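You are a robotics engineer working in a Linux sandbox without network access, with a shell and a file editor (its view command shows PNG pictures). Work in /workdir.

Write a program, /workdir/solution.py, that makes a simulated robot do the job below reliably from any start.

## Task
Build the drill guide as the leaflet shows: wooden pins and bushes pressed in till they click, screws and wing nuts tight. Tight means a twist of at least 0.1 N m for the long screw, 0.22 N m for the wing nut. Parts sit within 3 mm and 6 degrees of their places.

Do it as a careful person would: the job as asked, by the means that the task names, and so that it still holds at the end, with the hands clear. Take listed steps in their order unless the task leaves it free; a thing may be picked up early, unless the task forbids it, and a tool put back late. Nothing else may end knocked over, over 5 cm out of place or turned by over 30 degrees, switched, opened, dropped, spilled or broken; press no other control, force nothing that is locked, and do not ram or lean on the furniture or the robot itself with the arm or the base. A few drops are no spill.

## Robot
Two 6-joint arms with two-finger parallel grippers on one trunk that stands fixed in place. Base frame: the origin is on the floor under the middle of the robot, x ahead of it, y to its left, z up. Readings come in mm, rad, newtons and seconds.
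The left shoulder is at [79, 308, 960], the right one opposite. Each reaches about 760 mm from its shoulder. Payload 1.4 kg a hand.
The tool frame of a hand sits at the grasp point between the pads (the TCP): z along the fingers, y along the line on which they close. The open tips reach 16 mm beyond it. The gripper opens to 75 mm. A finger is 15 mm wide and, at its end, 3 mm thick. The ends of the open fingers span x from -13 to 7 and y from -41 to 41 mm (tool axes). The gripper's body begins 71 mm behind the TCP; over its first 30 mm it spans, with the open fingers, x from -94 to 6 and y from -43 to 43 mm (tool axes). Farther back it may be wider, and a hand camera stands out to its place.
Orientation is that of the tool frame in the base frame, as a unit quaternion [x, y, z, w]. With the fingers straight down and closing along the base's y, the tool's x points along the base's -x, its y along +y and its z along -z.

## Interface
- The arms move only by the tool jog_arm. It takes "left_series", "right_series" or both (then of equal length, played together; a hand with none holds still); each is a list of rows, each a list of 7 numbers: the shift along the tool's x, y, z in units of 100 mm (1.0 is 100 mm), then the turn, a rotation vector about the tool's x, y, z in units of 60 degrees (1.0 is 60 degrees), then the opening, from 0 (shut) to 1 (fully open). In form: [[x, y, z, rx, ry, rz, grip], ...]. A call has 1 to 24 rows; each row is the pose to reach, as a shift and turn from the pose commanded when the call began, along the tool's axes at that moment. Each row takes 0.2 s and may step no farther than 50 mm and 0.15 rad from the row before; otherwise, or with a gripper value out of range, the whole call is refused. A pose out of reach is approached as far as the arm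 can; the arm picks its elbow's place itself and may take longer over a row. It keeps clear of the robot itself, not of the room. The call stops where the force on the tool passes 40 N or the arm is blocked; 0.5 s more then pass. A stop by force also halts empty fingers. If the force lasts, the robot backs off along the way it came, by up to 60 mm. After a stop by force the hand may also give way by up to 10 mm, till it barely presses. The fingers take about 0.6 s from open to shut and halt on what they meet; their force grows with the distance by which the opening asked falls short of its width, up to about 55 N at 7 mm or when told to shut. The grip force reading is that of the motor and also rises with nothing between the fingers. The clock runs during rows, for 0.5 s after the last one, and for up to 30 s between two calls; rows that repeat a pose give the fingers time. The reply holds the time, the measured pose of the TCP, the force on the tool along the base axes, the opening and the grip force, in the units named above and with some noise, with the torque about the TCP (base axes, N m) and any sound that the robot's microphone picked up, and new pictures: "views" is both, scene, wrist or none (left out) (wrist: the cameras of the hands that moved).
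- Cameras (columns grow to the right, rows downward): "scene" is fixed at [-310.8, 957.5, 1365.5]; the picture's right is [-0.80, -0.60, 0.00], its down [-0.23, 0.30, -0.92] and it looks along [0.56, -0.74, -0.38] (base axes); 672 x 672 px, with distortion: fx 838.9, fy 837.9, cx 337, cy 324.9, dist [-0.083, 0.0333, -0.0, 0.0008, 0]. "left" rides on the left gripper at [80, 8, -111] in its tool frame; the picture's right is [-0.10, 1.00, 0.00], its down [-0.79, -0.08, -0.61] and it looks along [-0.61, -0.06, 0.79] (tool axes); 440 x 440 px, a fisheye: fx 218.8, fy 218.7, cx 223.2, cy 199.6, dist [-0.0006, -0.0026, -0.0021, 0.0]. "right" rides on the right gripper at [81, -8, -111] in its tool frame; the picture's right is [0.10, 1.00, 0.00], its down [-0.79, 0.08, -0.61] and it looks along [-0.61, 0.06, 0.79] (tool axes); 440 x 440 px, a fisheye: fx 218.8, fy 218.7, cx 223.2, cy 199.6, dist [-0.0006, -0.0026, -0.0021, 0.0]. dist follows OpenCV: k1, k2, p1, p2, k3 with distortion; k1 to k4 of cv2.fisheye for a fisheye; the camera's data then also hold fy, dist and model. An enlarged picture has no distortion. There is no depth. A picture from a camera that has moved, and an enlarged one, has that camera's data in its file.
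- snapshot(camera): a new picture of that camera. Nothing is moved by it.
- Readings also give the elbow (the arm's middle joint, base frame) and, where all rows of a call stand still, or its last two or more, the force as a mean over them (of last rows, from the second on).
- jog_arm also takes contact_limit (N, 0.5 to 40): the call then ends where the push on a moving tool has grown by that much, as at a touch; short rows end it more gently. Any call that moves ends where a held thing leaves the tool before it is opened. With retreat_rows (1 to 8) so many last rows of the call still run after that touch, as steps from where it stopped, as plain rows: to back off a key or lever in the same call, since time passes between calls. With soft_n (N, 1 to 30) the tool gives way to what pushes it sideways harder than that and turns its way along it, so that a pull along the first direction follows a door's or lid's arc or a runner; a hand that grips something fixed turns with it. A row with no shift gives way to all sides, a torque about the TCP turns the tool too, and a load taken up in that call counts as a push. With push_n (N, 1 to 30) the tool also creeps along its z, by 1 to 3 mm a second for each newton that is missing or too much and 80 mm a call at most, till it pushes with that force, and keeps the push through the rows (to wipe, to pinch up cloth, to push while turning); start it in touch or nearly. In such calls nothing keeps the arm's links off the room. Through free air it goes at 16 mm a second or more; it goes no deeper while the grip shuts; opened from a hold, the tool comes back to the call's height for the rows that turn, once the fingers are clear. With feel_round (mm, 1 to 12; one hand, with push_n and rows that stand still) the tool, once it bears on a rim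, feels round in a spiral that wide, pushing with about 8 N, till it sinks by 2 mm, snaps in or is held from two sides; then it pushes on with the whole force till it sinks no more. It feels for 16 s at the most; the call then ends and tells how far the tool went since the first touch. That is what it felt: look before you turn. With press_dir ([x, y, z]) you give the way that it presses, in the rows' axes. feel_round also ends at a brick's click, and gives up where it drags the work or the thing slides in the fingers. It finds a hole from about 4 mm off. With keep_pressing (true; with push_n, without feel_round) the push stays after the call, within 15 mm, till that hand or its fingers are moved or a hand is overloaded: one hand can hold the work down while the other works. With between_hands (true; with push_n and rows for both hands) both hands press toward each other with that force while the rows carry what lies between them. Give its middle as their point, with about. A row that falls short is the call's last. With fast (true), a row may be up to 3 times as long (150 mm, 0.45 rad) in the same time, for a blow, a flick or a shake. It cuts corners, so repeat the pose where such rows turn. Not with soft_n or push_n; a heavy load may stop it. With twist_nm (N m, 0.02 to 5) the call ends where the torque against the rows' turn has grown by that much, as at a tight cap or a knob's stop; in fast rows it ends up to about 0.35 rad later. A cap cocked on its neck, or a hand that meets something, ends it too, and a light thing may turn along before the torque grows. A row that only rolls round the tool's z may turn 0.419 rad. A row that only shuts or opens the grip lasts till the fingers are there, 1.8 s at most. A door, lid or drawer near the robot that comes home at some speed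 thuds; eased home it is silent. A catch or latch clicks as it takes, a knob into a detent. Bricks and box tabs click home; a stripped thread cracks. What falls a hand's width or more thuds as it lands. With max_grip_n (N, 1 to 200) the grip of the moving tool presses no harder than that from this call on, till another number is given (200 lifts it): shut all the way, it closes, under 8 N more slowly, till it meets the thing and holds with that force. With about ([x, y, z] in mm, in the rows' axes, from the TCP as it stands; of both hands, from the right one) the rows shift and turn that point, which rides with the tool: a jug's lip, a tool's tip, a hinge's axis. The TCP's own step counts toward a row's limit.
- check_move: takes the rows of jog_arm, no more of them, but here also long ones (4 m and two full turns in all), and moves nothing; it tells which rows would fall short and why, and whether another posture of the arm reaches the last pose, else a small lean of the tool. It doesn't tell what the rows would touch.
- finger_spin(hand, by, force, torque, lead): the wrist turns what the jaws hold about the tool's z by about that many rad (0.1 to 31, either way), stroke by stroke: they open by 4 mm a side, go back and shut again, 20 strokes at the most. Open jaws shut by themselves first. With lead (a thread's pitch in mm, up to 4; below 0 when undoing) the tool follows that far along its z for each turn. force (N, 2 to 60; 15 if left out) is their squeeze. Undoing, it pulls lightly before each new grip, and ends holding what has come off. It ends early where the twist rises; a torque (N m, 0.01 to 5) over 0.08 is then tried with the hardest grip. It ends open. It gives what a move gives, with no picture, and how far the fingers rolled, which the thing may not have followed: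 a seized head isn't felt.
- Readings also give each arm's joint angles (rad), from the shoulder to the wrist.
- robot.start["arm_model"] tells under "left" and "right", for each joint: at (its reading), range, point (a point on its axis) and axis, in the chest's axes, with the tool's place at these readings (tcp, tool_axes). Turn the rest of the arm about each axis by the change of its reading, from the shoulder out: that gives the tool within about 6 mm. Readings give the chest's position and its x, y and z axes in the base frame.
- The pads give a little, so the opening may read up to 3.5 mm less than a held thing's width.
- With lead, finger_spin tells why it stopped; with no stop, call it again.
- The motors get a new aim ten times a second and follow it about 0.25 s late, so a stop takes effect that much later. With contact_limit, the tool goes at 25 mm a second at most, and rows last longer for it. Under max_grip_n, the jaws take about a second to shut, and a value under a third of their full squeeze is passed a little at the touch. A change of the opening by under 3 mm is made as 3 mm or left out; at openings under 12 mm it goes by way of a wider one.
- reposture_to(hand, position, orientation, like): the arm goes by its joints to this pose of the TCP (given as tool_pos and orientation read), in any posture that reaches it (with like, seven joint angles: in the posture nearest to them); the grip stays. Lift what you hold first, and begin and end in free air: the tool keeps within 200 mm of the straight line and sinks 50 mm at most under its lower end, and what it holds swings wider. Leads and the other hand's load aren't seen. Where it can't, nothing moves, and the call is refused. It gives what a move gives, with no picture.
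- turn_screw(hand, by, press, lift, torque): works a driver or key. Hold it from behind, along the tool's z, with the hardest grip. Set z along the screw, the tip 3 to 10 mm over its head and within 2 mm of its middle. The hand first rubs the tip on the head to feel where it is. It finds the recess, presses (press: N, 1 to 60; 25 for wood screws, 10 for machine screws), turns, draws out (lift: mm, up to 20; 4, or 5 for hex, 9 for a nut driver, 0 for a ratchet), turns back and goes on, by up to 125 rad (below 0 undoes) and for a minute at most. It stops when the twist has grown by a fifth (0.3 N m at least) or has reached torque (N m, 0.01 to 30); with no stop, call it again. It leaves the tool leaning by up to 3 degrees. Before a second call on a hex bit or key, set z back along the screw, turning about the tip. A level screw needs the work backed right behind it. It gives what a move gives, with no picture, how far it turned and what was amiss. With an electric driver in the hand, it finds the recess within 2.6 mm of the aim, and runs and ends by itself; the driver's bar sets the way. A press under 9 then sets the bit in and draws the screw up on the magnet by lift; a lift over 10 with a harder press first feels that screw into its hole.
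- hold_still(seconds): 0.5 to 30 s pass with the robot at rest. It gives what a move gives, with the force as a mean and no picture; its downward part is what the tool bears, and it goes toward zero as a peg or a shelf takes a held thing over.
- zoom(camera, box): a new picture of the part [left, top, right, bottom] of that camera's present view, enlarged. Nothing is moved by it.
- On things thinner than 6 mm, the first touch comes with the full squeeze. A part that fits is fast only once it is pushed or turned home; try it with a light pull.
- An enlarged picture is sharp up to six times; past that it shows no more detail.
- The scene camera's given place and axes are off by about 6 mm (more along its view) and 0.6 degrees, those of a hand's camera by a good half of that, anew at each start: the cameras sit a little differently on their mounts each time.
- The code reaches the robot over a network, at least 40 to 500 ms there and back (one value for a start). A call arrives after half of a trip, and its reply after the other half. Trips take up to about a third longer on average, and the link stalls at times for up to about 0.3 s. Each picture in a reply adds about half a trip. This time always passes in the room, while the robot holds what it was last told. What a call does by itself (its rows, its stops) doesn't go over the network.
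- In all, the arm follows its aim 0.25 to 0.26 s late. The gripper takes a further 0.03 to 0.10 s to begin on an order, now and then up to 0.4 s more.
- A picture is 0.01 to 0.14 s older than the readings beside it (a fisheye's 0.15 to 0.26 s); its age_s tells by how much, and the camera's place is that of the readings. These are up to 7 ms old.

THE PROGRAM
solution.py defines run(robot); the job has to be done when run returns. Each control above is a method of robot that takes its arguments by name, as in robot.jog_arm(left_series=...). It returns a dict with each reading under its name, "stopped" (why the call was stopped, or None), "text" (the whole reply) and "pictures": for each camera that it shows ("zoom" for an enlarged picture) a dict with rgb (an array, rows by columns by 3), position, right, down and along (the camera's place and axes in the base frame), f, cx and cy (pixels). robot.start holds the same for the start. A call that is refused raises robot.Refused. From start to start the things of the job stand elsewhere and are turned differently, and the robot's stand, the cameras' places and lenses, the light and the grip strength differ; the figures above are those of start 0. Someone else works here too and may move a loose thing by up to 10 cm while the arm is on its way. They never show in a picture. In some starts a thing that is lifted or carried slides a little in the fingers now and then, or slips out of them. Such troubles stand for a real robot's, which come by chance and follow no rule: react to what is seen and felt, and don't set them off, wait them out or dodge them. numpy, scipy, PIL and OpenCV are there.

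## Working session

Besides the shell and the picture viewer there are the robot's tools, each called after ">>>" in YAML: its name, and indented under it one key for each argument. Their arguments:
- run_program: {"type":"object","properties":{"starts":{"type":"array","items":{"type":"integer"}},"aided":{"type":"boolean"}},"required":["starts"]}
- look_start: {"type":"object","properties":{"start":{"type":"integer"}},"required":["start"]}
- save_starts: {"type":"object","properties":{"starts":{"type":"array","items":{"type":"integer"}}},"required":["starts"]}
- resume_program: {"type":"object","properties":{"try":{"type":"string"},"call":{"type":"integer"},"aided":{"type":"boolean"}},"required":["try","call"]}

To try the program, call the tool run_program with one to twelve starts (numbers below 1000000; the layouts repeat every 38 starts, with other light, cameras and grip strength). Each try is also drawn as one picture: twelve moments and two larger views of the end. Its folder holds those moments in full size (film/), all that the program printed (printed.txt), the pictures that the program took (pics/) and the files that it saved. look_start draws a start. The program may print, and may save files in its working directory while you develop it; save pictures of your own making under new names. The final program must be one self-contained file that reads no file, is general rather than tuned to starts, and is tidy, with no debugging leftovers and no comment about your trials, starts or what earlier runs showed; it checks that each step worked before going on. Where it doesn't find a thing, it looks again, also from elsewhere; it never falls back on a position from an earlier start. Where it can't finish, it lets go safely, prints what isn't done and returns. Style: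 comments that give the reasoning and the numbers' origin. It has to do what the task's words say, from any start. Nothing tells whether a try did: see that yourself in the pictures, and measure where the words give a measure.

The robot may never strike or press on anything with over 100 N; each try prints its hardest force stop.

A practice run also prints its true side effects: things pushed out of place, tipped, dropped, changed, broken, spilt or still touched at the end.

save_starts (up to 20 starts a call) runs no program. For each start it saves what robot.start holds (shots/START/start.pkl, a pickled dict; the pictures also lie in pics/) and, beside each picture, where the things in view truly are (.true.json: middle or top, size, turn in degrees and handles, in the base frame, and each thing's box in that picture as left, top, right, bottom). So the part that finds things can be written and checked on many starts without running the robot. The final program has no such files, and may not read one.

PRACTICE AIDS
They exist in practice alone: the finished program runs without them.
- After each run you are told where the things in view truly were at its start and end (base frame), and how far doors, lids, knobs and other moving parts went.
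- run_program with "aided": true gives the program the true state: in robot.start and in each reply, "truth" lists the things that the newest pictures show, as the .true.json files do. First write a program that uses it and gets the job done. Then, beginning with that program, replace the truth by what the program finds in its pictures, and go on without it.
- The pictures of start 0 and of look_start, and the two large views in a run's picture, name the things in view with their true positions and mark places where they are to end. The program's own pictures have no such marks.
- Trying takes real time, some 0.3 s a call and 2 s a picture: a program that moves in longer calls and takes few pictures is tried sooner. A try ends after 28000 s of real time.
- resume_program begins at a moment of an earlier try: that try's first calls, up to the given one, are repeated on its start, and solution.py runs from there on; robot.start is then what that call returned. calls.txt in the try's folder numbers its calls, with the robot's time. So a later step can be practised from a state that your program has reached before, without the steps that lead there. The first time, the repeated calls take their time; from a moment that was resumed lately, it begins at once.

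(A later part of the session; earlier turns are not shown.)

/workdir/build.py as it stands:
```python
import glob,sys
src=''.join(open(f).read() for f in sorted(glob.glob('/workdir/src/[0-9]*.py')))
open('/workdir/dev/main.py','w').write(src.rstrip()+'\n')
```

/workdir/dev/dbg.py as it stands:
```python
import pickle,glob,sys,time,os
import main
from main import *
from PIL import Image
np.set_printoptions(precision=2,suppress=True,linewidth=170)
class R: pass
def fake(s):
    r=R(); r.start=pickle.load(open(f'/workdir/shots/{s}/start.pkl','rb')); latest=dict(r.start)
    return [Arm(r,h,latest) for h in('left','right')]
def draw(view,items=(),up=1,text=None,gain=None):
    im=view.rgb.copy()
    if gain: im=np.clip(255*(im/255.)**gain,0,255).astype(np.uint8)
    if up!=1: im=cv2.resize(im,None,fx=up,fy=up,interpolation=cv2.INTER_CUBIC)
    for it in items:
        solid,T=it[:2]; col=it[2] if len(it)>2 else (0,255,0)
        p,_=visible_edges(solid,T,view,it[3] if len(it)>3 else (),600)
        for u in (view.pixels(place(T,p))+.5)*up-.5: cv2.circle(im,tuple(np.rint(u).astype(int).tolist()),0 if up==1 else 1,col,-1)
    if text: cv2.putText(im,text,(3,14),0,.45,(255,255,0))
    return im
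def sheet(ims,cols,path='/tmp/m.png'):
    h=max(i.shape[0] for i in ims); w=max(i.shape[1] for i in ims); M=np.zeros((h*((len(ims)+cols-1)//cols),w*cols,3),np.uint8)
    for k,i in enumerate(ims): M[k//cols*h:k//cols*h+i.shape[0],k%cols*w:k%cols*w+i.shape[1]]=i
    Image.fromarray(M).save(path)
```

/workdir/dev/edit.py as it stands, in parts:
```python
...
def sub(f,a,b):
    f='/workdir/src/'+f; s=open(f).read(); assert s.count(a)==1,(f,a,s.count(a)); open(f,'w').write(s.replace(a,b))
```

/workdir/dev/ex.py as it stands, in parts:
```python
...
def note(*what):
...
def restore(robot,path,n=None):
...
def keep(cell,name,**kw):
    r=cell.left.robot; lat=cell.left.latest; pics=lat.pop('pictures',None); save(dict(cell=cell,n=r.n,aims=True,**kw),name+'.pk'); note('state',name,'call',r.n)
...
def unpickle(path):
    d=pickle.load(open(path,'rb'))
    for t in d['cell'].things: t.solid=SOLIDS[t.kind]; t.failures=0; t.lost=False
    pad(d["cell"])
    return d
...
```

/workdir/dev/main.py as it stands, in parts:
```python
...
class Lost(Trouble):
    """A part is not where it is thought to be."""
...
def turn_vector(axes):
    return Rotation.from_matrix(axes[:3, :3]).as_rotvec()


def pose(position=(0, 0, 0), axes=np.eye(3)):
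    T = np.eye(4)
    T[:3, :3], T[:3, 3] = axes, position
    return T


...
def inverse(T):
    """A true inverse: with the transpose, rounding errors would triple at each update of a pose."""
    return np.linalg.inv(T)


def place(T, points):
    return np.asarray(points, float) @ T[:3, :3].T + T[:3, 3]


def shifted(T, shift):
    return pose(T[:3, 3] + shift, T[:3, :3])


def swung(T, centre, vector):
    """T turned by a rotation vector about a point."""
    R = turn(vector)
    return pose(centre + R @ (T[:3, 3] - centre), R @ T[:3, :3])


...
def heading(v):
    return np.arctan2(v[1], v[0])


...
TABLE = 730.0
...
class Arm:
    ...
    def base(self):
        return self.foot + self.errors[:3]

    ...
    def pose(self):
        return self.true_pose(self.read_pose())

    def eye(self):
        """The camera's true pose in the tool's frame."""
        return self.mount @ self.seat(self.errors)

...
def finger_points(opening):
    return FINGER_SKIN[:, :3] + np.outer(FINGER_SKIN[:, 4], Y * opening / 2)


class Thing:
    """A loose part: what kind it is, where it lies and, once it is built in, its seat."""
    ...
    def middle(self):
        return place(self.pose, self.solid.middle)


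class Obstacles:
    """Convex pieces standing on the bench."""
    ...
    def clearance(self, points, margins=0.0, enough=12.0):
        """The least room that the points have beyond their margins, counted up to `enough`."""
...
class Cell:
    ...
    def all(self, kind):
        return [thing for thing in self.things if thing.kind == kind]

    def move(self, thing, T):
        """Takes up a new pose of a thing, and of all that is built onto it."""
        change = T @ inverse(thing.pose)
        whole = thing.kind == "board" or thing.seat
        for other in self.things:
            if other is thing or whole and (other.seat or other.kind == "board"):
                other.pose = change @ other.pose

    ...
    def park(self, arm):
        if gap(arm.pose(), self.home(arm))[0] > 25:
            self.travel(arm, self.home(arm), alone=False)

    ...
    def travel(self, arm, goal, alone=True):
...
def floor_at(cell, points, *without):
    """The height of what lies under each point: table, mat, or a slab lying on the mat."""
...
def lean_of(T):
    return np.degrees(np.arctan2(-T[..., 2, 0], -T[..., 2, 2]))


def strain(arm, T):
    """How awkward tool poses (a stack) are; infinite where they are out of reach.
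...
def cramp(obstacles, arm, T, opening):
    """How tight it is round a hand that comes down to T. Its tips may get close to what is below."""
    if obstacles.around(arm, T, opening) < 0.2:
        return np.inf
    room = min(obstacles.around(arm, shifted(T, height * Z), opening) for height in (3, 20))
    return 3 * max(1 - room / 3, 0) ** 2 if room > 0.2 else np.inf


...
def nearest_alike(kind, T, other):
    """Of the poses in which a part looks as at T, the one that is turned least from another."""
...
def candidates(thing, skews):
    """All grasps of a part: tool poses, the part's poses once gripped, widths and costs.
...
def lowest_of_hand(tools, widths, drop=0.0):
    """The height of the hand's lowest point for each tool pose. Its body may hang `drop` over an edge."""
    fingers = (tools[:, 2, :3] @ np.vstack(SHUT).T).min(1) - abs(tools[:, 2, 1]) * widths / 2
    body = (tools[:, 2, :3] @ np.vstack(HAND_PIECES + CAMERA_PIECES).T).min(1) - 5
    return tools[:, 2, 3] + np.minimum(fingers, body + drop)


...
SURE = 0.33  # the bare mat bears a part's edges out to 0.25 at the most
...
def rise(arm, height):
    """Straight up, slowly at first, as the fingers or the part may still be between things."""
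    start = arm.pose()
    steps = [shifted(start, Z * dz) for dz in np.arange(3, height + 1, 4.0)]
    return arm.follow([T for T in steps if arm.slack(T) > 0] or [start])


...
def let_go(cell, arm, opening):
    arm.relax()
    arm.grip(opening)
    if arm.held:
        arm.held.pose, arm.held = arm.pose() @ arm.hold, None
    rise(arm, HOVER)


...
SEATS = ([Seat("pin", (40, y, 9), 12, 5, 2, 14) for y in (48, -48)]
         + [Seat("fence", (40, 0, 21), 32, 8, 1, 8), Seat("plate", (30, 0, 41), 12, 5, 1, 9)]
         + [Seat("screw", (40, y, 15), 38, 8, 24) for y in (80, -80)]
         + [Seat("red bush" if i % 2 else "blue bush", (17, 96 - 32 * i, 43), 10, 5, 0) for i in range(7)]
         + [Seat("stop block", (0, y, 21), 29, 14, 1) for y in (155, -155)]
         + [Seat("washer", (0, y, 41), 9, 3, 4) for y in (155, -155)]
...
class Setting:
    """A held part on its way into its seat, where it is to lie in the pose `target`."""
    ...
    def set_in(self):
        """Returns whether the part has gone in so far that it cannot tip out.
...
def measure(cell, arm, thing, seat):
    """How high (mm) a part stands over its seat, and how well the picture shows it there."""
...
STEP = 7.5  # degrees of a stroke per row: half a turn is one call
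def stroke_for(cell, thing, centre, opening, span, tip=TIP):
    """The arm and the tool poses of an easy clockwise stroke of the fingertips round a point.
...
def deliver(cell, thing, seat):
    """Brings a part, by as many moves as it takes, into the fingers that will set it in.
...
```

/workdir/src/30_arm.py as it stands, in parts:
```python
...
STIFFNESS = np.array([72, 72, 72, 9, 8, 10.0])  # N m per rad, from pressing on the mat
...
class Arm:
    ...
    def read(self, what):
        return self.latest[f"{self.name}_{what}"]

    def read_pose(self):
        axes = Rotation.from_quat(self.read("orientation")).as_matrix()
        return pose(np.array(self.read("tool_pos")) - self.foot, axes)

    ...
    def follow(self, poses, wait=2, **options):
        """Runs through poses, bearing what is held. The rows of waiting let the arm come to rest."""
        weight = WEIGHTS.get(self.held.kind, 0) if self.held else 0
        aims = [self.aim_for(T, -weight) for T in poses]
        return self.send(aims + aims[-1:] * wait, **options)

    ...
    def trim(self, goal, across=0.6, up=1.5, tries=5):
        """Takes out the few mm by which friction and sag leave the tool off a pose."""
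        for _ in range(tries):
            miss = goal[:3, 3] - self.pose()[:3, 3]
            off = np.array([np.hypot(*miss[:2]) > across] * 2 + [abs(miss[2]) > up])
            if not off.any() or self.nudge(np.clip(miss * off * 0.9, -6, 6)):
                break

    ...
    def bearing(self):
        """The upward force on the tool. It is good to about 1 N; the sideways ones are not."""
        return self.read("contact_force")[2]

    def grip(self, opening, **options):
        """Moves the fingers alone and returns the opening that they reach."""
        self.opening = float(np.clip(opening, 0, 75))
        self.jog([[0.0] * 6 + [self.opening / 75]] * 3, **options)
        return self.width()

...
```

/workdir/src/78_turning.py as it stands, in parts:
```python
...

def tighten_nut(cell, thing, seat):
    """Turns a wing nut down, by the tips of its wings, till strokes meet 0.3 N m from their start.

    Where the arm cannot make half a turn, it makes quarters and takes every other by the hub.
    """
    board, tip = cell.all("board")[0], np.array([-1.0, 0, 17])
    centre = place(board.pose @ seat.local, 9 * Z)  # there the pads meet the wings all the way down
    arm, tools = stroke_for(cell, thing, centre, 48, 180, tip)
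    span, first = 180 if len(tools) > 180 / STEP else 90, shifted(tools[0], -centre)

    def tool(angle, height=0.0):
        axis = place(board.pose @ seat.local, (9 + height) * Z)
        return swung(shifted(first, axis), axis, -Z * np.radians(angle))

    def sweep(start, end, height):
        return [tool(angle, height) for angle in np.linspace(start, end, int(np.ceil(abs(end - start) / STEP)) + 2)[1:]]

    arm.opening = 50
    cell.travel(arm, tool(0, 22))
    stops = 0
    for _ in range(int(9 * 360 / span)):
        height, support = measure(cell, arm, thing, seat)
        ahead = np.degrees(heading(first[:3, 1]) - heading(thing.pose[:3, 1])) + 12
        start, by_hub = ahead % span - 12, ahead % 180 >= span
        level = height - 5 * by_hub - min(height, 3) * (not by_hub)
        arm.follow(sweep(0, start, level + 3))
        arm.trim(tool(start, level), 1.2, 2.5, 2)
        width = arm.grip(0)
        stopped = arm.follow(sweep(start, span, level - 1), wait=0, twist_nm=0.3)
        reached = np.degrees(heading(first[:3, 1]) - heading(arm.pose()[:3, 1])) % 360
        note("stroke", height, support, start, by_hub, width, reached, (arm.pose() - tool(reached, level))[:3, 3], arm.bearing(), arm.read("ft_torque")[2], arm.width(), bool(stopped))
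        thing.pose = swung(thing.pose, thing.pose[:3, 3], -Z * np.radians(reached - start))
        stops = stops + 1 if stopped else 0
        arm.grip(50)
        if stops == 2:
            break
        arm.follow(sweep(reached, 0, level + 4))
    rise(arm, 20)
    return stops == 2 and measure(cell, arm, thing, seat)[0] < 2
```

```bash
cd /workdir && cat > /tmp/t.py <<'EOF'
import sys; sys.path.insert(0,'/workdir/dev')
from ex import *
d=unpickle('/workdir/runs/065_start1/f17c.pk'); cell=d['cell']
board=cell.all('board')[0]; thing=[t for t in cell.all('wing nut') if t.seat][0]
print(board.pose[:3,3],[a.base() for a in cell.arms])
home=board.pose.copy(); tip=np.array([-1.0,0,17])
for dx in (-40,0,30,60,90):
  out=[]
  for dy in (-30,0,50,112):
    cell.move(board,shifted(home,np.array([dx,dy,0.])))
    centre=place(board.pose@SEATS[17].local,5*Z)
    try:
        arm,tools=stroke_for(cell,thing,centre,48,180,tip); out.append('%s r%d span %d lean %d'%(arm.name[0],np.hypot(*(centre-arm.base())[:2]),STEP*(len(tools)-1),round(lean_of(tools[0]))))
    except Trouble as e: out.append('none')
  print(dx,out)
EOF
OMP_NUM_THREADS=1 python /tmp/t.py; cat src/20_bench.py; grep -n "def hand_axes" -A14 src/*.py
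```

```text
[ 567.2 -112.5  741.9] [array([160.8, 302.8, 960. ]), array([ 168.3, -297.9,  956.9])]
-40 ['l r467 span 180 lean 10', 'l r449 span 180 lean 10', 'l r422 span 180 lean 10', 'l r395 span 180 lean 10']
0 ['l r499 span 180 lean 10', 'l r482 span 180 lean 10', 'l r457 span 180 lean 10', 'l r432 span 60 lean 10']
30 ['l r524 span 157 lean 16', 'l r508 span 180 lean 10', 'l r484 span 105 lean 10', 'none']
60 ['l r549 span 105 lean 22', 'l r534 span 112 lean 22', 'none', 'none']
90 ['none', 'none', 'none', 'none']
# ======================================================================================
# The bench and its parts, measured from pictures
# ======================================================================================
# All places are in the bench's frame, which is tied to the wooden racks that are fixed on
# the mat: x away from the robot, y to its left, z up from the floor. Where each arm stands
# in this frame is part of its calibration.

MAT = 742.0
TABLE = 730.0
MAT_X, MAT_Y = (320.0, 860.0), (-562.0, 338.0)

# Holes as (x, y, z, diameter), in the frame of what they are drilled in.
RACK_HOLES = np.array([(405, 168 + 40 * i, 756, 13) for i in range(4)]
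                      + [(460, 188 + 40 * i, 756, 13) for i in range(3)]
                      + [(525, 162, 758, 6), (525, 204, 758, 6)], float)
BOARD_HOLES = np.array([(40, y, 21, d) for y, d in ((-80, 6), (-48, 10), (48, 10), (80, 6))], float)
PLATE_HOLES = np.array([(-13, 32 * i, 12, 12.2) for i in range(-3, 4)]
                       + [(10, y, 12, d) for y, d in ((-80, 6.8), (-48, 10.6), (48, 10.6), (80, 6.8))]
                       + [(11, 0, 12, 8.6)], float)
FENCE_HOLES = np.array([(0, y, 20, d) for y, d in ((-80, 6.6), (-48, 10.6), (48, 10.6), (80, 6.6))], float)


def rings(holes):
    return [(*hole, 1) for hole in holes]


# Each part has its origin in the middle of its lowest face, and z pointing up as built in.
WING = ((6.3, 1.7), (11.5, 3.7), (19.2, 13.9), (19.2, 19.8), (12.7, 20.9), (6.7, 11.4))  # (radius, height)
BUSH = [lathe((8.2, 0), (9.3, 0.8), (9.3, 2.3)), lathe((12, 2.3), (12, 10)), lathe((18, 10), (18, 21))]
SOLIDS = {
    "board": Solid([block((-65, 65), (-180, 180), (3, 21))]
                   + [lathe((8, 21), (8, 49.2), (6.4, 50), y=y) for y in (-155, 155)], rings(BOARD_HOLES), 2.5),
    "fence": Solid([block((-15, 15), (-180, 180), (0, 20))], rings(FENCE_HOLES), 2.5),
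    "plate": Solid([block((-25, 25), (-114, 114), (0, 12))], rings(PLATE_HOLES), 2.5),
    "pin": Solid([lathe((7, 0), (10, 2.5), (10, 41.5), (7, 44))]),
    "screw": Solid([lathe((4.4, 0), (6, 0.8), (6, 38)), lathe((11, 38), (11, 41), (9, 42))]),
    "blue bush": Solid(BUSH, [(0, 0, 21, 5.7, 1), (0, 0, 0, 5.7, -1)]),
    "red bush": Solid(BUSH, [(0, 0, 21, 7.7, 1), (0, 0, 0, 7.7, -1)]),
    "stop block": Solid([block((-24.5, 24.5), (-18, 18), (0, 20))], [(0, 0, 20, 9.8, 1), (0, 0, 0, 9.8, -1)]),
    "washer": Solid([lathe((24, 0), (24, 2))], [(0, 0, 2, 8.4, 1)]),
    "wing nut": Solid([lathe((15.8, 0), (15.8, 10.5))]
                      + [np.array([(x, side * r, z) for r, z in WING for x in (-1.9, 1.9)]) for side in (-1, 1)],
                      [(0, 0, 10.5, 8.6, 1), (0, 0, 0, 8.6, -1)]),
    "index pin": Solid([lathe((6.4, 0), (8, 0.8), (8, 10)), lathe((12, 10), (12, 24)),
                        lathe((20, 24), (20, 37), (12, 41))]),
}

WEIGHTS = {"fence": 1.5, "plate": 3.0}  # N; the other parts are too light to make the arm sag

PIN_PLACES = [(525, 246, MAT), (525, 288, MAT)]
WASHER_PLACES = [(475, -362, 752), (475, -422, 752)]
SUPPORTS = [block((312, 1000), (-570, 1200), (690, TABLE)), block(MAT_X, MAT_Y, (TABLE, MAT))]
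RACKS = [block((391, 419), (148, 308), (MAT, 756)), block((446, 474), (168, 288), (MAT, 756)),
         block((511, 539), (100, 308), (MAT, 758))]
FURNITURE = RACKS + [
    *[lathe((14, MAT), (14, z), x=x, y=y) for x, y, z in WASHER_PLACES],  # the washers' pegs
    *[lathe((7, z), (7, z + 8), x=x, y=y) for x, y, z in WASHER_PLACES],
    block((625, 685), (118, 318), (MAT, 802)),  # the tool stand and its two drivers
    lathe((36, 802), (36, 895), x=655, y=178),
    block((628, 682), (232, 284), (802, 935)),
    np.vstack([block((665, 900), (-325, 100), (MAT,)), block((770, 900), (-325, 100), (1030,))]),  # the leaflet
    block((560, 657), (343, 454), (TABLE, 752)),  # the tray and the other kit behind it
    block((680, 900), (330, 480), (TABLE, 900)),
    block((-200, 1000), (-800, -595), (0, 1500)),  # the wall
]
RACK_SHAPES = Solid(RACKS, spacing=10)
BENCH = Solid(RACKS + [block(MAT_X, MAT_Y, (TABLE, MAT))] + [lathe((24, z), (24, z + 2), x=x, y=y) for x, y, z in WASHER_PLACES],
              rings(RACK_HOLES), 4)


src/10_geometry.py:91:def hand_axes(yaw, lean):
src/10_geometry.py-92-    """Tool axes with the fingers down, leant away from the camera, then turned (degrees)."""
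src/10_geometry.py-93-    return turn(Z * np.radians(yaw)) @ turn(-Y * np.radians(lean)) @ np.diag([-1.0, 1.0, -1.0])
src/10_geometry.py-94-
src/10_geometry.py-95-
src/10_geometry.py-96-# ======================================================================================
src/10_geometry.py-97-# Solids: unions of convex pieces, with the edges that a camera would see
src/10_geometry.py-98-# ======================================================================================
src/10_geometry.py-99-
src/10_geometry.py-100-def circle(radius, z, x=0.0, y=0.0, count=32):
src/10_geometry.py-101-    a = np.arange(count) * 2 * np.pi / count
src/10_geometry.py-102-    return np.c_[x + radius * np.cos(a), y + radius * np.sin(a), np.full(count, float(z))]
src/10_geometry.py-103-
src/10_geometry.py-104-
src/10_geometry.py-105-def lathe(*profile, x=0.0, y=0.0):
```

```bash
cd /workdir && cat > /tmp/e.py <<'EOF'
import sys; sys.path.insert(0,'/workdir/dev')
from edit import *
s=open('/workdir/src/78_turning.py').read()
s=s[:s.index('\n\ndef tighten_nut')].rstrip()+'''


def tighten_nut(cell, thing, seat):
    """Turns a wing nut down till it takes about 0.45 N m, twice what is asked.

    The fingers shut on the hub and drive the wings with their edges, which they meet 25 degrees
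    past square. Where the hand cannot go back so far, shutting them turns the nut on by itself.
    """
    board, tip = cell.all("board")[0], np.array([-1.0, 0, 17])
    centre = place(board.pose @ seat.local, 5 * Z)
    arm, tools = stroke_for(cell, thing, centre, 48, 180, tip)
    span, first = STEP * (len(tools) - 1), shifted(tools[0], -centre)

    def tool(angle, height):
        axis = place(board.pose @ seat.local, (5 + height) * Z)
        return swung(shifted(first, axis), axis, -Z * np.radians(angle))

    def sweep(start, end, height):
        return [tool(angle, height) for angle in np.linspace(start, end, int(np.ceil(abs(end - start) / STEP)) + 2)[1:]]

    def turned(T):
        return (np.degrees(heading(first[:3, 1]) - heading(T[:3, 1])) + 90) % 360 - 90

    arm.opening = 50
    cell.travel(arm, tool(0, 26))
    for _ in range(20):  # the thread takes five turns
        height, support = measure(cell, arm, thing, seat)
        if support < SURE:
            raise Lost(thing, "is no longer on its stud")
        angle = np.clip((turned(thing.pose) + 110 + 45) % 180 - 45, 0, span)
        arm.follow(sweep(0, angle, height + 5))
        arm.trim(tool(angle, height), 1.2, 2, 3)
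        width = arm.grip(0)
        arm.follow(sweep(angle, span, height - 0.5), wait=1, twist_nm=0.3)
        start, angle = angle, turned(arm.pose())  # DEV
        angle = turned(arm.pose())
        while arm.twist() < 0.58 and angle < span - 3:  # the roll joint's friction is 0.1 N m of that
            angle += 6
            arm.follow([tool(angle, height - 0.5)])
        tight = arm.twist() >= 0.58
        note("stroke", height, support, start, width, angle, (arm.pose() - tool(angle, height))[:3, 3], arm.bearing(), arm.twist(), arm.read("ft_torque")[2], arm.width())
        arm.follow([arm.pose()])
        arm.grip(50)
        arm.follow(sweep(turned(arm.pose()), 0, height + 8))
        if tight:
            break
    rise(arm, 20)
    return tight and measure(cell, arm, thing, seat)[0] < 2
'''
s=s.replace("        start, angle = angle, turned(arm.pose())  # DEV\n","        start = angle  # DEV\n")
open('/workdir/src/78_turning.py','w').write(s)
sub('30_arm.py','''    def grip(self, opening, **options):''','''    def twist(self):
        """The torque (N m) of the roll joint. Its lag behind the aim tells that better than the reading."""
        return STIFFNESS[5] * turn_vector(inverse(self.read_pose()) @ self.aim)[2]

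    def grip(self, opening, **options):''')
EOF
cat dev/edit.py; python /tmp/e.py && python build.py && cat > solution.py <<'EOF'
import sys; sys.path.insert(0,'/workdir/dev')
from ex import *
def run(robot):
    cell,r,d=restore(robot,'/workdir/runs/065_start1/f17c.pk',1868)
    STATE['quiet']=('slide','push','state','pressed','lower','high','work','in hand')
    board=cell.all('board')[0]
    seat=SEATS[17]; thing=[t for t in cell.all('wing nut') if t.seat][0]
    print('TIGHT',tighten_nut(cell,thing,seat)); keep(cell,'f17d')
    for i in (18,19):
        seat=SEATS[i]; t=[t for t in cell.all(seat.kind) if not t.seat][0]
        arm,target=deliver(cell,t,seat); keep(cell,f'f{i}a')
        ok=Setting(cell,arm,seat,target).set_in(); print('SET',ok)
        if not ok: return
        let_go(cell,arm,arm.width()+12); t.seat=seat; t.pose=nearest_alike(t.kind,board.pose@seat.local,t.pose); keep(cell,f'f{i}b')
        if i==18: print('TIGHT',tighten_nut(cell,t,seat))
        else: print('HIGH',measure(cell,arm,t,seat))
        keep(cell,f'f{i}c')
    for a in cell.arms: cell.park(a)
EOF
```

```text
def cut(f,a,b,new):
    f='/workdir/src/'+f; s=open(f).read(); i=s.index(a); j=s.index(b,i) if b else len(s); open(f,'w').write(s[:i]+new+s[j:])
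def sub(f,a,b):
    f='/workdir/src/'+f; s=open(f).read(); assert s.count(a)==1,(f,a,s.count(a)); open(f,'w').write(s.replace(a,b))
```

>>> resume_program:
  try: "065_start1"
  call: 1868

```text
start 1: the program crashed; ended at 3279 s after 20 calls; force stops 0; side effects: none; picture: runs/068_start1/film.png
truly, at the start (base frame, mm): guide fence middle [355.0, -112.0, 752.0], turned -90.0 degrees; bush plate middle [285.0, -112.0, 748.0], turned -90.0 degrees; stop block middle [263.0, -304.0, 752.0], turned 74.0 degrees; wide washer middle [375.0, -362.0, 753.0], turned -90.0 degrees; stop block middle [256.0, -367.0, 752.0], turned 109.0 degrees; wide washer middle [375.0, -422.0, 753.0], turned -90.0 degrees; index pin middle [286.0, 70.0, 762.0], turned 119.0 degrees; blue drill bush middle [235.0, 220.0, 752.0], turned -147.0 degrees; red drill bush middle [265.0, 158.0, 752.0], turned 107.0 degrees; blue drill bush middle [332.0, 207.0, 753.0], turned -84.0 degrees; red drill bush middle [465.0, 236.0, 752.0], turned 31.0 degrees; blue drill bush middle [237.0, 305.0, 752.0], turned 131.0 degrees; red drill bush middle [379.0, 158.0, 752.0], turned 106.0 degrees; blue drill bush middle [230.0, 162.0, 752.0], turned 78.0 degrees; locating pin middle [425.0, 288.0, 764.0], turned -90.0 degrees; long screw middle [260.0, 34.0, 746.0], turned -19.0 degrees
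truly, at the end (base frame, mm): guide fence middle [510.0, -111.0, 773.0], turned -91.0 degrees; bush plate middle [500.0, -111.0, 789.0], turned -90.0 degrees; stop block middle [473.0, 44.0, 773.0], turned 89.0 degrees; wide washer middle [473.0, 44.0, 784.0], turned -90.0 degrees; stop block middle [468.0, -266.0, 773.0], turned -90.0 degrees; wide washer middle [468.0, -265.0, 784.0], turned 7.0 degrees; index pin middle [293.0, 92.0, 750.0], turned 150.0 degrees; blue drill bush middle [487.0, -143.0, 795.0], turned -85.0 degrees; red drill bush middle [487.0, -175.0, 795.0], turned 13.0 degrees; blue drill bush middle [487.0, -207.0, 795.0], turned -176.0 degrees; red drill bush middle [487.0, -111.0, 795.0], turned -30.0 degrees; blue drill bush middle [488.0, -15.0, 795.0], turned 34.0 degrees; red drill bush middle [488.0, -47.0, 795.0], turned 13.0 degrees; blue drill bush middle [488.0, -79.0, 795.0], turned -103.0 degrees; long screw middle [511.0, -31.0, 778.0], turned 83.0 degrees; wing nut middle [476.0, -490.0, 750.0], turned 9.0 degrees
[1883] stroke 0.46 0.77 79.00 13.90 118.97 [ 1.5  0.1 -0.3] 1.90 0.66 0.58 14.20
TIGHT True
[1888] plan wing nut [ 575.9 -490.3  749.7] 84 []
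Traceback (most recent call last):
  File "solution.py", line 11, in run
    arm,target=deliver(cell,t,seat); keep(cell,f'f{i}a')
               ~~~~~~~^^^^^^^^^^^^^
  File "/workdir/dev/main.py", line 2213, in deliver
    raise Trouble(f"no hand gets at the {thing.kind} at {thing.middle.round()}")
main.Trouble: no hand gets at the wing nut at [ 576. -490.  750.]
```

```bash
cd /workdir && cat src/65_grasps.py
```

```text
# ======================================================================================
# Choosing grasps
# ======================================================================================

# Where the pads take a part: the height on its axis, the axis along which they close, the
# width there, and how much worse that is than the first choice. A grip from end to end
# cannot set a part upright; it serves to fetch one that lies awkwardly.
BUSH_GRIPS = [(19, Y, 18, 0), (16, Y, 18, 0.2), (10.5, Z, 21, 3)]
GRIPS = {
    "pin": [(36, Y, 10, 0), (22, Y, 10, 1), (22, Z, 44, 3)],
    "blue bush": BUSH_GRIPS, "red bush": BUSH_GRIPS,
    "index pin": [(31, Y, 20, 0), (20.5, Z, 41, 4)],
    "screw": [(26, Y, 6, 0), (20, Y, 6, 0.4), (39.5, Y, 11, 3), (21, Z, 42, 4)],
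    "wing nut": [(16.5, Y, 38.4, 0), (5.25, Z, 10.5, 3)],
    "washer": [(1, Y, 24, 0)],
    "stop block": [(13, Y, 36, 0), (13, X, 49, 0.3)],
    "fence": [(12, X, 30, 0)], "plate": [(7.5, X, 50, 0)],
}
# Where on the pads (x and z of the tool), and how much worse: low parts get only a corner.
PADS = [(0, 10, 0), (0, 12.5, 0.3), (3, 13.5, 0.6), (-2.5, 13.5, 0.6), (4.3, 15, 1.2), (-3.5, 15, 1.2)]
LEANS = np.r_[-39:-27:3, -27:42:6, 42:57:3, 57, 63]
SPINS = np.array([flat_pose(0, 0, 0, angle) for angle in np.radians(np.arange(0, 360, 15))])


def lean_of(T):
    return np.degrees(np.arctan2(-T[..., 2, 0], -T[..., 2, 2]))


def strain(arm, T):
    """How awkward tool poses (a stack) are; infinite where they are out of reach.

    At a lean of 15 degrees the fingertips are straight under the wrist, which suits pushing
    and turning. Near a joint's limit or a straight elbow the arm settles less exactly.
    """
    slack = arm.slack(T)
    cost = ((lean_of(T) - 15) / 30) ** 2 + (T[..., 2, 1] / 0.3) ** 2 + 3 * np.maximum(1 - slack / 0.45, 0) ** 2
    return np.where(np.minimum(slack, arm.slack(pose(25 * Z) @ T)) > 0.04, cost, np.inf)


def fine_strain(arm, T):
    """As strain, for finding a hole: past 28 degrees of lean the camera sees its rim nearly edge on."""
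    return 1.5 * strain(arm, T) + np.maximum(lean_of(T) - 28, 0) ** 2 / 40


def turning_strain(arm, T):
    """As fine_strain, for a hand that goes on to turn what it holds clockwise, by half a turn if it can."""
    later = [T.copy() for _ in range(4)]
    for i, turned in enumerate(later):
        turned[..., :3, :3] = turn(-Z * (i + 1) * np.pi / 4) @ T[..., :3, :3]
    return fine_strain(arm, T) + 2.5 * np.logical_or.accumulate([arm.slack(turned) < 0.08 for turned in later]).sum(0)


def ease(arm, points, measure=strain):
    """The least strain with which an arm gets its fingertips to each point."""
    tools = np.array([pose(axes=hand_axes(yaw, lean)) for yaw in range(-90, 91, 30) for lean in range(5, 56, 10)])
    tools = np.tile(tools, (len(points), 1, 1, 1))
    tools[..., :3, 3] = points[:, None] + 25 * Z
    return np.minimum(measure(arm, tools).min(1), 50)


def cramp(obstacles, arm, T, opening):
    """How tight it is round a hand that comes down to T. Its tips may get close to what is below."""
    if obstacles.around(arm, T, opening) < 0.2:
        return np.inf
    room = min(obstacles.around(arm, shifted(T, height * Z), opening) for height in (3, 20))
    return 3 * max(1 - room / 3, 0) ** 2 if room > 0.2 else np.inf


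def flips(kind, T):
    """The poses in which a part looks the same as at T, spins of round parts aside."""
    axes = {"stop block": (X, Y, Z), "fence": (Z,), "wing nut": (Z,), "pin": (Y,), "washer": (Y,)}.get(kind, ())
    return [T] + [T @ swung(np.eye(4), SOLIDS[kind].middle, np.pi * axis) for axis in axes]


def nearest_alike(kind, T, other):
    """Of the poses in which a part looks as at T, the one that is turned least from another."""
    if kind not in ROUND:
        return min(flips(kind, T), key=lambda A: gap(A, other)[1])
    T = max(flips(kind, T), key=lambda A: A[:3, 2] @ other[:3, 2])
    mix = T[:3, :2].T @ other[:3, :2]
    return T @ flat_pose(0, 0, 0, np.arctan2(mix[1, 0] - mix[0, 1], mix[0, 0] + mix[1, 1]))


class Places:
    """The poses in which a part may be put down, each with how much worse it is than the best."""

    def __init__(self, cell, thing, poses, costs=0.0, early=0.0, measure=strain):
        """early: the hand may let go that much (mm) before the part is down."""
        self.poses, self.costs = np.array(poses), np.broadcast_to(costs, len(poses))
        self.obstacles, self.early, self.strain = cell.obstacles(thing), early, measure
        self.beside = Obstacles([other for other in cell.things if other is not thing and other.kind not in SLABS], False)

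    def bounds(self, arm, hold):
        """What each costs with this hold at the least, before the room round the hand is looked at."""
        return self.strain(arm, pose(Z * self.early) @ self.poses @ inverse(hold)) + self.costs

    def best(self, arm, hold, opening):
        """The cost and the pose of the best one for this hold, or infinity and None."""
        costs, best = self.bounds(arm, hold), (np.inf, None)
        for i in np.argsort(costs)[:30]:
            if costs[i] >= best[0]:
                break
            T = shifted(self.poses[i] @ inverse(hold), Z * self.early)
            # The fingers may take a part up to 6 mm deeper than planned; their heels then come down on its neighbours.
            snug = self.beside.clearance(place(shifted(T, -6 * Z), finger_points(opening)), enough=2)
            cost = costs[i] + cramp(self.obstacles, arm, T, opening) + min(2 - snug, 6)
            best = (cost, self.poses[i]) if cost < best[0] else best
        return best


class Grasp:
    """An arm, the pose of its tool and its opening, and the part's pose in the shut fingers."""

    def __init__(self, arm, T, opening, width, hold, cost):
        self.arm, self.pose, self.opening, self.width, self.hold, self.cost = arm, T, opening, width, hold, cost


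def closing_frames(kind, T, axis):
    """The part's like poses whose closing axis is near enough to level, each with that axis."""
    frames = flips(kind, T)
    if kind in ROUND and 15 < tilt_of(T) < 165:  # it is the same at any roll
        frames = [A @ flat_pose(0, 0, 0, np.arctan(A[2, 1] / (A[2, 0] + 1e-9))) for A in frames]
    if kind in ROUND and axis is Y:
        pairs = [(A @ spin, 1) for A in frames for spin in SPINS]
    else:
        pairs = itertools.product(frames, (1, -1))
    return [(A, sign * A[:3, :3] @ axis) for A, sign in pairs if abs(A[2, :3] @ axis) < 0.55]


def candidates(thing, skews):
    """All grasps of a part: tool poses, the part's poses once gripped, widths and costs.

    A skew is an angle by which the closing fingers turn the part on the mat.
    """
    rows = []
    leant = [(pose(axes=turn(-Y * np.radians(lean))) @ pose((-x, 0, -z)), cost) for lean in LEANS for x, z, cost in PADS]
    for (height, axis, width, cost), skew in itertools.product(GRIPS[thing.kind], skews):
        aligned = swung(thing.pose, place(thing.pose, Z * height), Z * np.radians(skew))
        for A, closing in closing_frames(thing.kind, aligned, axis):
            across = unit(np.cross(closing, -Z))
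            # Between a lying nut's wings there is no room, so its hub is taken above them.
            above = 5 * Z * (thing.kind == "wing nut" and axis is Z)
            upright = pose(place(A, Z * height) + above, np.c_[across, closing, np.cross(across, closing)])
            rows += [(upright @ offset, A, width, cost + worse + abs(skew) / 8) for offset, worse in leant]
    return map(np.array, zip(*rows))


def lowest_of_hand(tools, widths, drop=0.0):
    """The height of the hand's lowest point for each tool pose. Its body may hang `drop` over an edge."""
    fingers = (tools[:, 2, :3] @ np.vstack(SHUT).T).min(1) - abs(tools[:, 2, 1]) * widths / 2
    body = (tools[:, 2, :3] @ np.vstack(HAND_PIECES + CAMERA_PIECES).T).min(1) - 5
    return tools[:, 2, 3] + np.minimum(fingers, body + drop)


def choose_grasp(cell, thing, places, skews=(0,)):
    """The best grasp with which a part can be both taken and put in one of the places, or None."""
    obstacles, itself = cell.obstacles(thing), Obstacles([thing], fixed=False)
    alone = Obstacles([Thing(thing.kind, np.eye(4))], fixed=False)
    tools, parts, widths, costs = candidates(thing, skews)
    floor = floor_at(cell, thing.middle[None], thing)[0]
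    costs = np.where(lowest_of_hand(tools, widths, floor - TABLE) > floor, costs, np.inf)
    # After failures, a changing preference for some heading keeps the same grasp from being tried for ever.
    costs = costs + min(thing.failures, 2) * (1 + tools[:, :2, :2].sum(2) @ circle(0.7, 0, count=5)[2 * thing.failures % 5, :2])
    priors = np.array([costs + strain(arm, tools) for arm in cell.arms])
    best, least, placing = None, np.inf, {}
    for side, i in zip(*np.unravel_index(np.argsort(priors, None), priors.shape)):
        if priors[side, i] >= least:
            break
        arm, T, width, hold = cell.arms[side], tools[i], widths[i], inverse(tools[i]) @ parts[i]
        key = (side, *np.rint(hold[:3] * (20, 20, 20, 1)).flat)
        if key not in placing:
            pinches = alone.clearance(place(inverse(hold), finger_points(width + 1.5))) < 0.3
            placing[key] = np.inf if pinches else places.best(arm, hold, width + 6)[0]
        for extra, worse in ((10, 0), (6, 0.5), (22, 0.5), (34, 1)):
            cost, opening = priors[side, i] + placing[key] + worse, min(width + extra, 75)
            if cost < least and itself.clearance(place(T, finger_points(opening))) > 2.4:
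                cost += cramp(obstacles, arm, T, opening)
                if cost < least:
                    best, least = Grasp(arm, T, opening, width, hold, cost), cost
    return best
```

```bash
cd /workdir && cat src/60_parts.py; cat dev/t21.py
```

```text
# ======================================================================================
# Finding the loose parts
# ======================================================================================

# The tilts (degrees from upright) at which each kind can rest: on an end, on its side,
# on head and tip, or leaning on something.
TILTS = {
    "blue bush": (0, 25, 48, 72, 90, 180), "red bush": (0, 25, 48, 72, 90, 180),
    "index pin": (0, 30, 55, 75, 90, 180), "screw": (86, 70, 100), "pin": (90, 0),
    "wing nut": (90, 0, 60, 115), "stop block": (0,), "washer": (0,), "fence": (0,), "plate": (0,),
}
PAINTED = {"blue bush", "red bush", "index pin", "stop block"}
ROUND = {"blue bush", "red bush", "index pin", "screw", "pin", "washer"}


def floor_at(cell, points, *without):
    """The height of what lies under each point: table, mat, or a slab lying on the mat."""
    on_mat = (points[:, 0] > MAT_X[0]) & (points[:, 1] > MAT_Y[0]) & (points[:, 1] < MAT_Y[1])
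    height = np.where(on_mat, MAT, TABLE)
    for thing in cell.things:
        if thing.kind in ("board", "fence", "plate") and thing not in without:
            corners = thing.solid.parts[0]
            local = place(inverse(thing.pose), points)
            top = thing.pose[2, 3] + corners[:, 2].max()
            above = (abs(local[:, :2]) < corners[:, :2].max(0)).all(1) & (points[:, 2] > top - 6)
            height = np.where(above, np.maximum(height, top), height)
    return height


def let_down(cell, kind, T, *without):
    """A part's pose moved straight up or down till it touches what it lies on."""
    for x, y, z in WASHER_PLACES:
        if kind == "washer" and np.hypot(T[0, 3] - x, T[1, 3] - y) < 14:
            return shifted(T, Z * (z - T[2, 3]))
    floor = floor_at(cell, place(T, SOLIDS[kind].middle[None]), *without)[0]
    return shifted(T, Z * (floor - place(T, SOLIDS[kind].corners)[:, 2].min()))


def resting(cell, kind, middle, tilt, yaw, *without):
    """A part tilted about its y axis, turned (degrees), and let down at a place."""
    T = pose(middle, turn(Z * np.radians(yaw)) @ turn(Y * np.radians(tilt))) @ pose(-SOLIDS[kind].middle)
    return let_down(cell, kind, T, *without)


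def rest_poses(cell, kind, middle, *without):
    """All the ways in which a part may rest about a place."""
    step = {"screw": 5, "stop block": 6}.get(kind, 15)
    poses = []
    for tilt in TILTS[kind]:
        level = tilt % 180 == 0
        yaws = [0] if level and kind in ROUND else range(0, 180 if level else 360, step)
        poses += [resting(cell, kind, middle, tilt, yaw, *without) for yaw in yaws]
    return poses


def tilt_of(T):
    return np.degrees(np.arccos(np.clip(T[2, 2], -1, 1)))


def resting_freedom(kind, T, rays):
    """How a resting part's pose is uncertain. Along the rays it may move to make up for its size."""
    turns = [] if kind in ROUND else [0.15 * Z]
    if 10 < tilt_of(T) < 170:
        tipping = unit(np.cross(Z, T[:3, 2]))
        turns = [0.15 * Z, 0.1 * tipping] if kind in ROUND else [0.15 * Z, 0.01 * tipping, 0.12 * T[:3, 2]]
    return freedom((4 * X, 4 * Y, *rays), turns)


def neighbours(cell, thing, middle, reach=70):
    """What may hide a part at this place, for `cover`."""
    near = [other for other in cell.things if other is not thing
            and np.linalg.norm(other.middle - middle) < other.solid.radius + reach]
    return [(other.solid, other.pose) for other in near] + [(RACK_SHAPES, np.eye(4))]


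def painted(kind, logs, glare=0.0):
    """Where colours (logarithms of red, green and blue) are those of a kind's paint or wood."""
    red, green, blue = np.moveaxis(logs, -1, 0)
    return {"blue bush": np.minimum(blue - red - 0.45, blue - green - 0.15),
            "index pin": np.minimum(green - blue - 0.65, 0.4 - red + green),
            "pin": np.minimum(red - blue - 0.25, green)}.get(kind, red - green - 0.55) > -glare


def sureness(kind, T, support, views, cover):
    """0 to 1: the support of a pose, less where little of the part shows or its colour is missing."""
    solid, shares, colours = SOLIDS[kind], [], []
    for view in views:
        edges = solid.edges(place(inverse(T), view.eye))[0]
        shares.append(len(visible_edges(solid, T, view, cover, len(edges) + 1)[0]) / len(edges))
        if kind in PAINTED:
            head = solid.parts[-1]
            points = place(T, np.vstack([head.mean(0) + (head - head.mean(0)) * (s, s, 0.9) for s in (0.55, 0.85)]))
            seen = view.shows(points) & ~screened(place(inverse(T), points), place(inverse(T), view.eye), solid.pieces[:-1])
            for other, there in cover:
                seen &= ~screened(place(inverse(there), points), place(inverse(there), view.eye), other.pieces)
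            columns, rows = np.rint(view.pixels(points[seen])).astype(int).T
            colours += list(painted(kind, np.log(view.rgb[rows, columns] + 8.0), glare=0.25))
    colour = np.sum(colours) / (len(colours) + 1) if kind in PAINTED else 1
    return support * np.sqrt(min(np.mean(shares) / 0.8, 1)) * min(0.15 + colour, 1)


def recognise(cell, kind, middle, views, shifts, thing=None):
    """The rest pose near a place that the pictures bear out best, and how sure that is."""
    solid, cover = SOLIDS[kind], neighbours(cell, thing, middle)
    others = cell.obstacles(thing)

    def refined(T):
        # A part's size in a picture is a poor guide to its range (3 % are 4 mm): what it rests on tells that.
        ray = unit(sum(unit(middle - view.eye) for view in views))
        T, support = fit(solid, T, views, resting_freedom(kind, T, [ray]), 2, cover)
        if 0.5 < tilt_of(T) < 12:  # nothing rests at so slight a tilt
            return refined(let_down(cell, kind, swung(T, place(T, solid.middle), np.cross(T[:3, 2], Z)), thing))
        farther = (let_down(cell, kind, T, thing) - T)[2, 3] / ray[2]
        rests = shifted(T, ray * farther)
        # The camera's place is good to some 3 mm, so the part may seem that far inside something.
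        inside = max(-others.clearance(place(rests, solid.skin)) - 3, 0)
        return rests, sureness(kind, T, support, views, cover) - 0.08 * inside - 0.03 * max(abs(farther) - 6, 0)

    guesses = search(solid, rest_poses(cell, kind, middle, thing), views, shifts, cover, keep=12)
    if thing:
        guesses += search(solid, [let_down(cell, kind, thing.pose, thing)], views, shifts, cover)
    return max(map(refined, guesses), key=lambda result: result[1])


def peaks(values, spacing, least, most):
    """The highest values of a plan, a spacing apart, with their places."""
    values, found = values.copy(), []
    while len(found) < most and values.max() > least:
        i, j = np.unravel_index(values.argmax(), values.shape)
        found.append((values[i, j], np.array([PLAN_X[i], PLAN_Y[j], MAT + 10])))
        cv2.circle(values, (int(j), int(i)), spacing, 0, -1)
    return found


def disc(size):
    return cv2.getStructuringElement(cv2.MORPH_ELLIPSE, (size, size))


def gleams(plan, seen):
    """0 to 1 for bare metal: it is bluer than the mat, and has narrow highlights, as no shadow has."""
    # What runs on for 70 mm along x or y is the mat's edge or grain, so it is taken away.
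    odd = [plan - median_filter(plan[::2, ::2], size).repeat(2, 0).repeat(2, 1)[:, :len(PLAN_Y)]
           for size in ((35, 1, 1), (1, 35, 1))]
    hue = np.min([cv2.GaussianBlur(d @ (-0.4, -0.6, 1), (0, 0), 0.8) for d in odd], 0)
    narrow = cv2.morphologyEx(np.float32(np.where(seen, plan[..., 1], 3)), cv2.MORPH_TOPHAT, disc(9))
    highlight = np.min([narrow] + [abs(d[..., 1]) for d in odd], 0)
    seen = seen & (PLAN_X[:, None] > MAT_X[0] + 1) & (PLAN_Y > MAT_Y[0] + 3) & (plan @ (-1, 0, 1) < 0.5)
    return np.float32(np.clip(np.maximum(hue, 0) / 0.07 + highlight / 0.3 - 0.2, 0, 1) * seen)


def likely_places(cell, kind, views, most):
    """Where a plan shows the colour of this kind or, for bare metal, a gleam of its shape."""
    known = [place(thing.pose, part) for thing in cell.things for part in thing.solid.parts]
    plan, seen = mosaic(views, MAT + (4 if kind == "screw" else 10), known + FURNITURE)
    if kind in ("wing nut", "washer"):
        return peaks(cv2.GaussianBlur(gleams(plan, seen), (0, 0), 7), 28, 0.15, most)
    if kind == "screw":
        values, streaks = gleams(plan, seen), []
        x, y = np.mgrid[-20:21, -20:21]
        for yaw in np.radians(np.arange(0, 180, 12)):
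            along, across = abs(x * np.cos(yaw) + y * np.sin(yaw)), abs(y * np.cos(yaw) - x * np.sin(yaw))
            bar, flanks = (along < 17) & (across < 2.6), (along < 14) & (across > 6) & (across < 12)
            streaks.append(cv2.filter2D(values, -1, np.float32(bar / bar.sum() - 1.5 * flanks / flanks.sum())))
        return peaks(np.max(streaks, 0), 22, 0.12, most)
    colour = painted(kind, plan)
    # Stop blocks and red bushes differ in size: only a block, its hole filled, holds a 31 mm disc.
    wide = cv2.morphologyEx(np.uint8(binary_fill_holes(colour)), cv2.MORPH_OPEN, disc(31))
    colour = wide if kind == "stop block" else colour & (cv2.dilate(wide, disc(25)) == 0)
    size = 12 if kind == "stop block" else 5
    return peaks(cv2.GaussianBlur(np.float32(colour), (0, 0), size), 3 * size, 0.2, most)


def best_views(views, point, count=3):
    around = point + circle(12, 0, count=6)
    merit = [view.shows(around).mean() ** 2 * view.scale(point) * unit(view.eye - point)[2] for view in views]
    return [views[i] for i in np.argsort(merit)[::-1][:count] if merit[i] > 0.6 * max(merit) > 0]


def find_parts(cell, kind, count, views):
    """Up to `count` parts of a kind that the cell does not know of yet, the clearest first."""
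    found = []
    for likeness, middle in likely_places(cell, kind, views, count + 3):
        chosen = best_views(views, middle)
        if chosen:
            T, support = recognise(cell, kind, middle, chosen, grid(10, 1.5))
            found.append((likeness * support, T))
    things = []
    for _, T in sorted(found, key=lambda result: -result[0]):
        thing = Thing(kind, T)
        if all(np.linalg.norm(thing.middle - other.middle) > 14 for other in things + cell.things):
            things.append(thing)
    return things[:count]


import sys; sys.path.insert(0,'/workdir/dev')
from ex import *
d=unpickle('/workdir/runs/062_start1/f16c.pk'); cell=d['cell']
for t in cell.all('wing nut'):
  P0=t.pose
  for roll in (0,8,17):
    t.pose=let_down(cell,t.kind,resting(cell,t.kind,t.middle,90,np.degrees(heading(P0[:3,2])),t)@flat_pose(0,0,0,np.radians(roll)),t)
    for k in range(4):
        t0=time.time(); step=plan(cell,t,SEATS[17],k)
        if not step: break
        g,places,last=step; T=places.best(g.arm,g.hold,g.width+6)[1]
        print('   roll',roll,'w',g.width,'pad',(g.hold@np.r_[0,0,15 if g.width>20 else 5,1])[:3],'put lean',round(lean_of(T@inverse(g.hold))),'%.0fs'%(time.time()-t0))
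        if last: break
        t.pose=T if tilt_of(T)>40 else resting(cell,t.kind,place(T,t.solid.middle),0,np.degrees(heading(T[:3,1]))-90,t)
    t.pose=P0
```

```bash
cd /workdir && cat > /tmp/t.py <<'EOF'
import sys; sys.path.insert(0,'/workdir/dev')
from ex import *
import collections
d=unpickle('/workdir/runs/068_start1/f17d.pk'); cell=d['cell']
thing=[t for t in cell.all('wing nut') if not t.seat][0]
print(thing.pose, place(thing.pose,thing.solid.corners)[:,2].min())
obstacles, itself = cell.obstacles(thing), Obstacles([thing], fixed=False)
alone = Obstacles([Thing(thing.kind, np.eye(4))], fixed=False)
tools, parts, widths, costs = candidates(thing, (0,))
floor = floor_at(cell, thing.middle[None], thing)[0]
C=collections.Counter(); arm=cell.right
for T,P,w,c in zip(tools,parts,widths,costs):
    hold=inverse(T)@P
    key=(w,round(np.degrees(heading(T[:3,1]))))
    if lowest_of_hand(T[None],np.array([w]),floor-TABLE)[0]<=floor: C[key+('low',)]+=1
    elif np.isinf(strain(arm,T[None])[0]): C[key+('reach',)]+=1
    elif alone.clearance(place(inverse(hold), finger_points(w + 1.5))) < 0.3: C[key+('pinch',)]+=1
    elif max(itself.clearance(place(T, finger_points(w+e))) for e in (6,10,22))<2.4: C[key+('itself',)]+=1
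    elif np.isinf(cramp(obstacles,arm,T,w+10)): C[key+('cramp',)]+=1
    else: C[key+('ok',)]+=1; print(w,round(lean_of(T)),c,end='; ')
for k in sorted(C): print(k,C[k])
EOF
OMP_NUM_THREADS=1 python /tmp/t.py
```

```text
[[  -0.3    1.     0.1  574.9]
 [  -0.1    0.1   -1.  -480. ]
 [  -1.    -0.3    0.1  748.6]
 [   0.     0.     0.     1. ]] 740.7491379018029
(np.float64(10.5), -85, 'low') 24
(np.float64(10.5), -85, 'reach') 252
(np.float64(10.5), 95, 'low') 24
(np.float64(10.5), 95, 'pinch') 180
(np.float64(10.5), 95, 'reach') 72
(np.float64(38.4), -177, 'cramp') 4
(np.float64(38.4), -177, 'low') 272
(np.float64(38.4), 3, 'low') 272
(np.float64(38.4), 3, 'reach') 4
```

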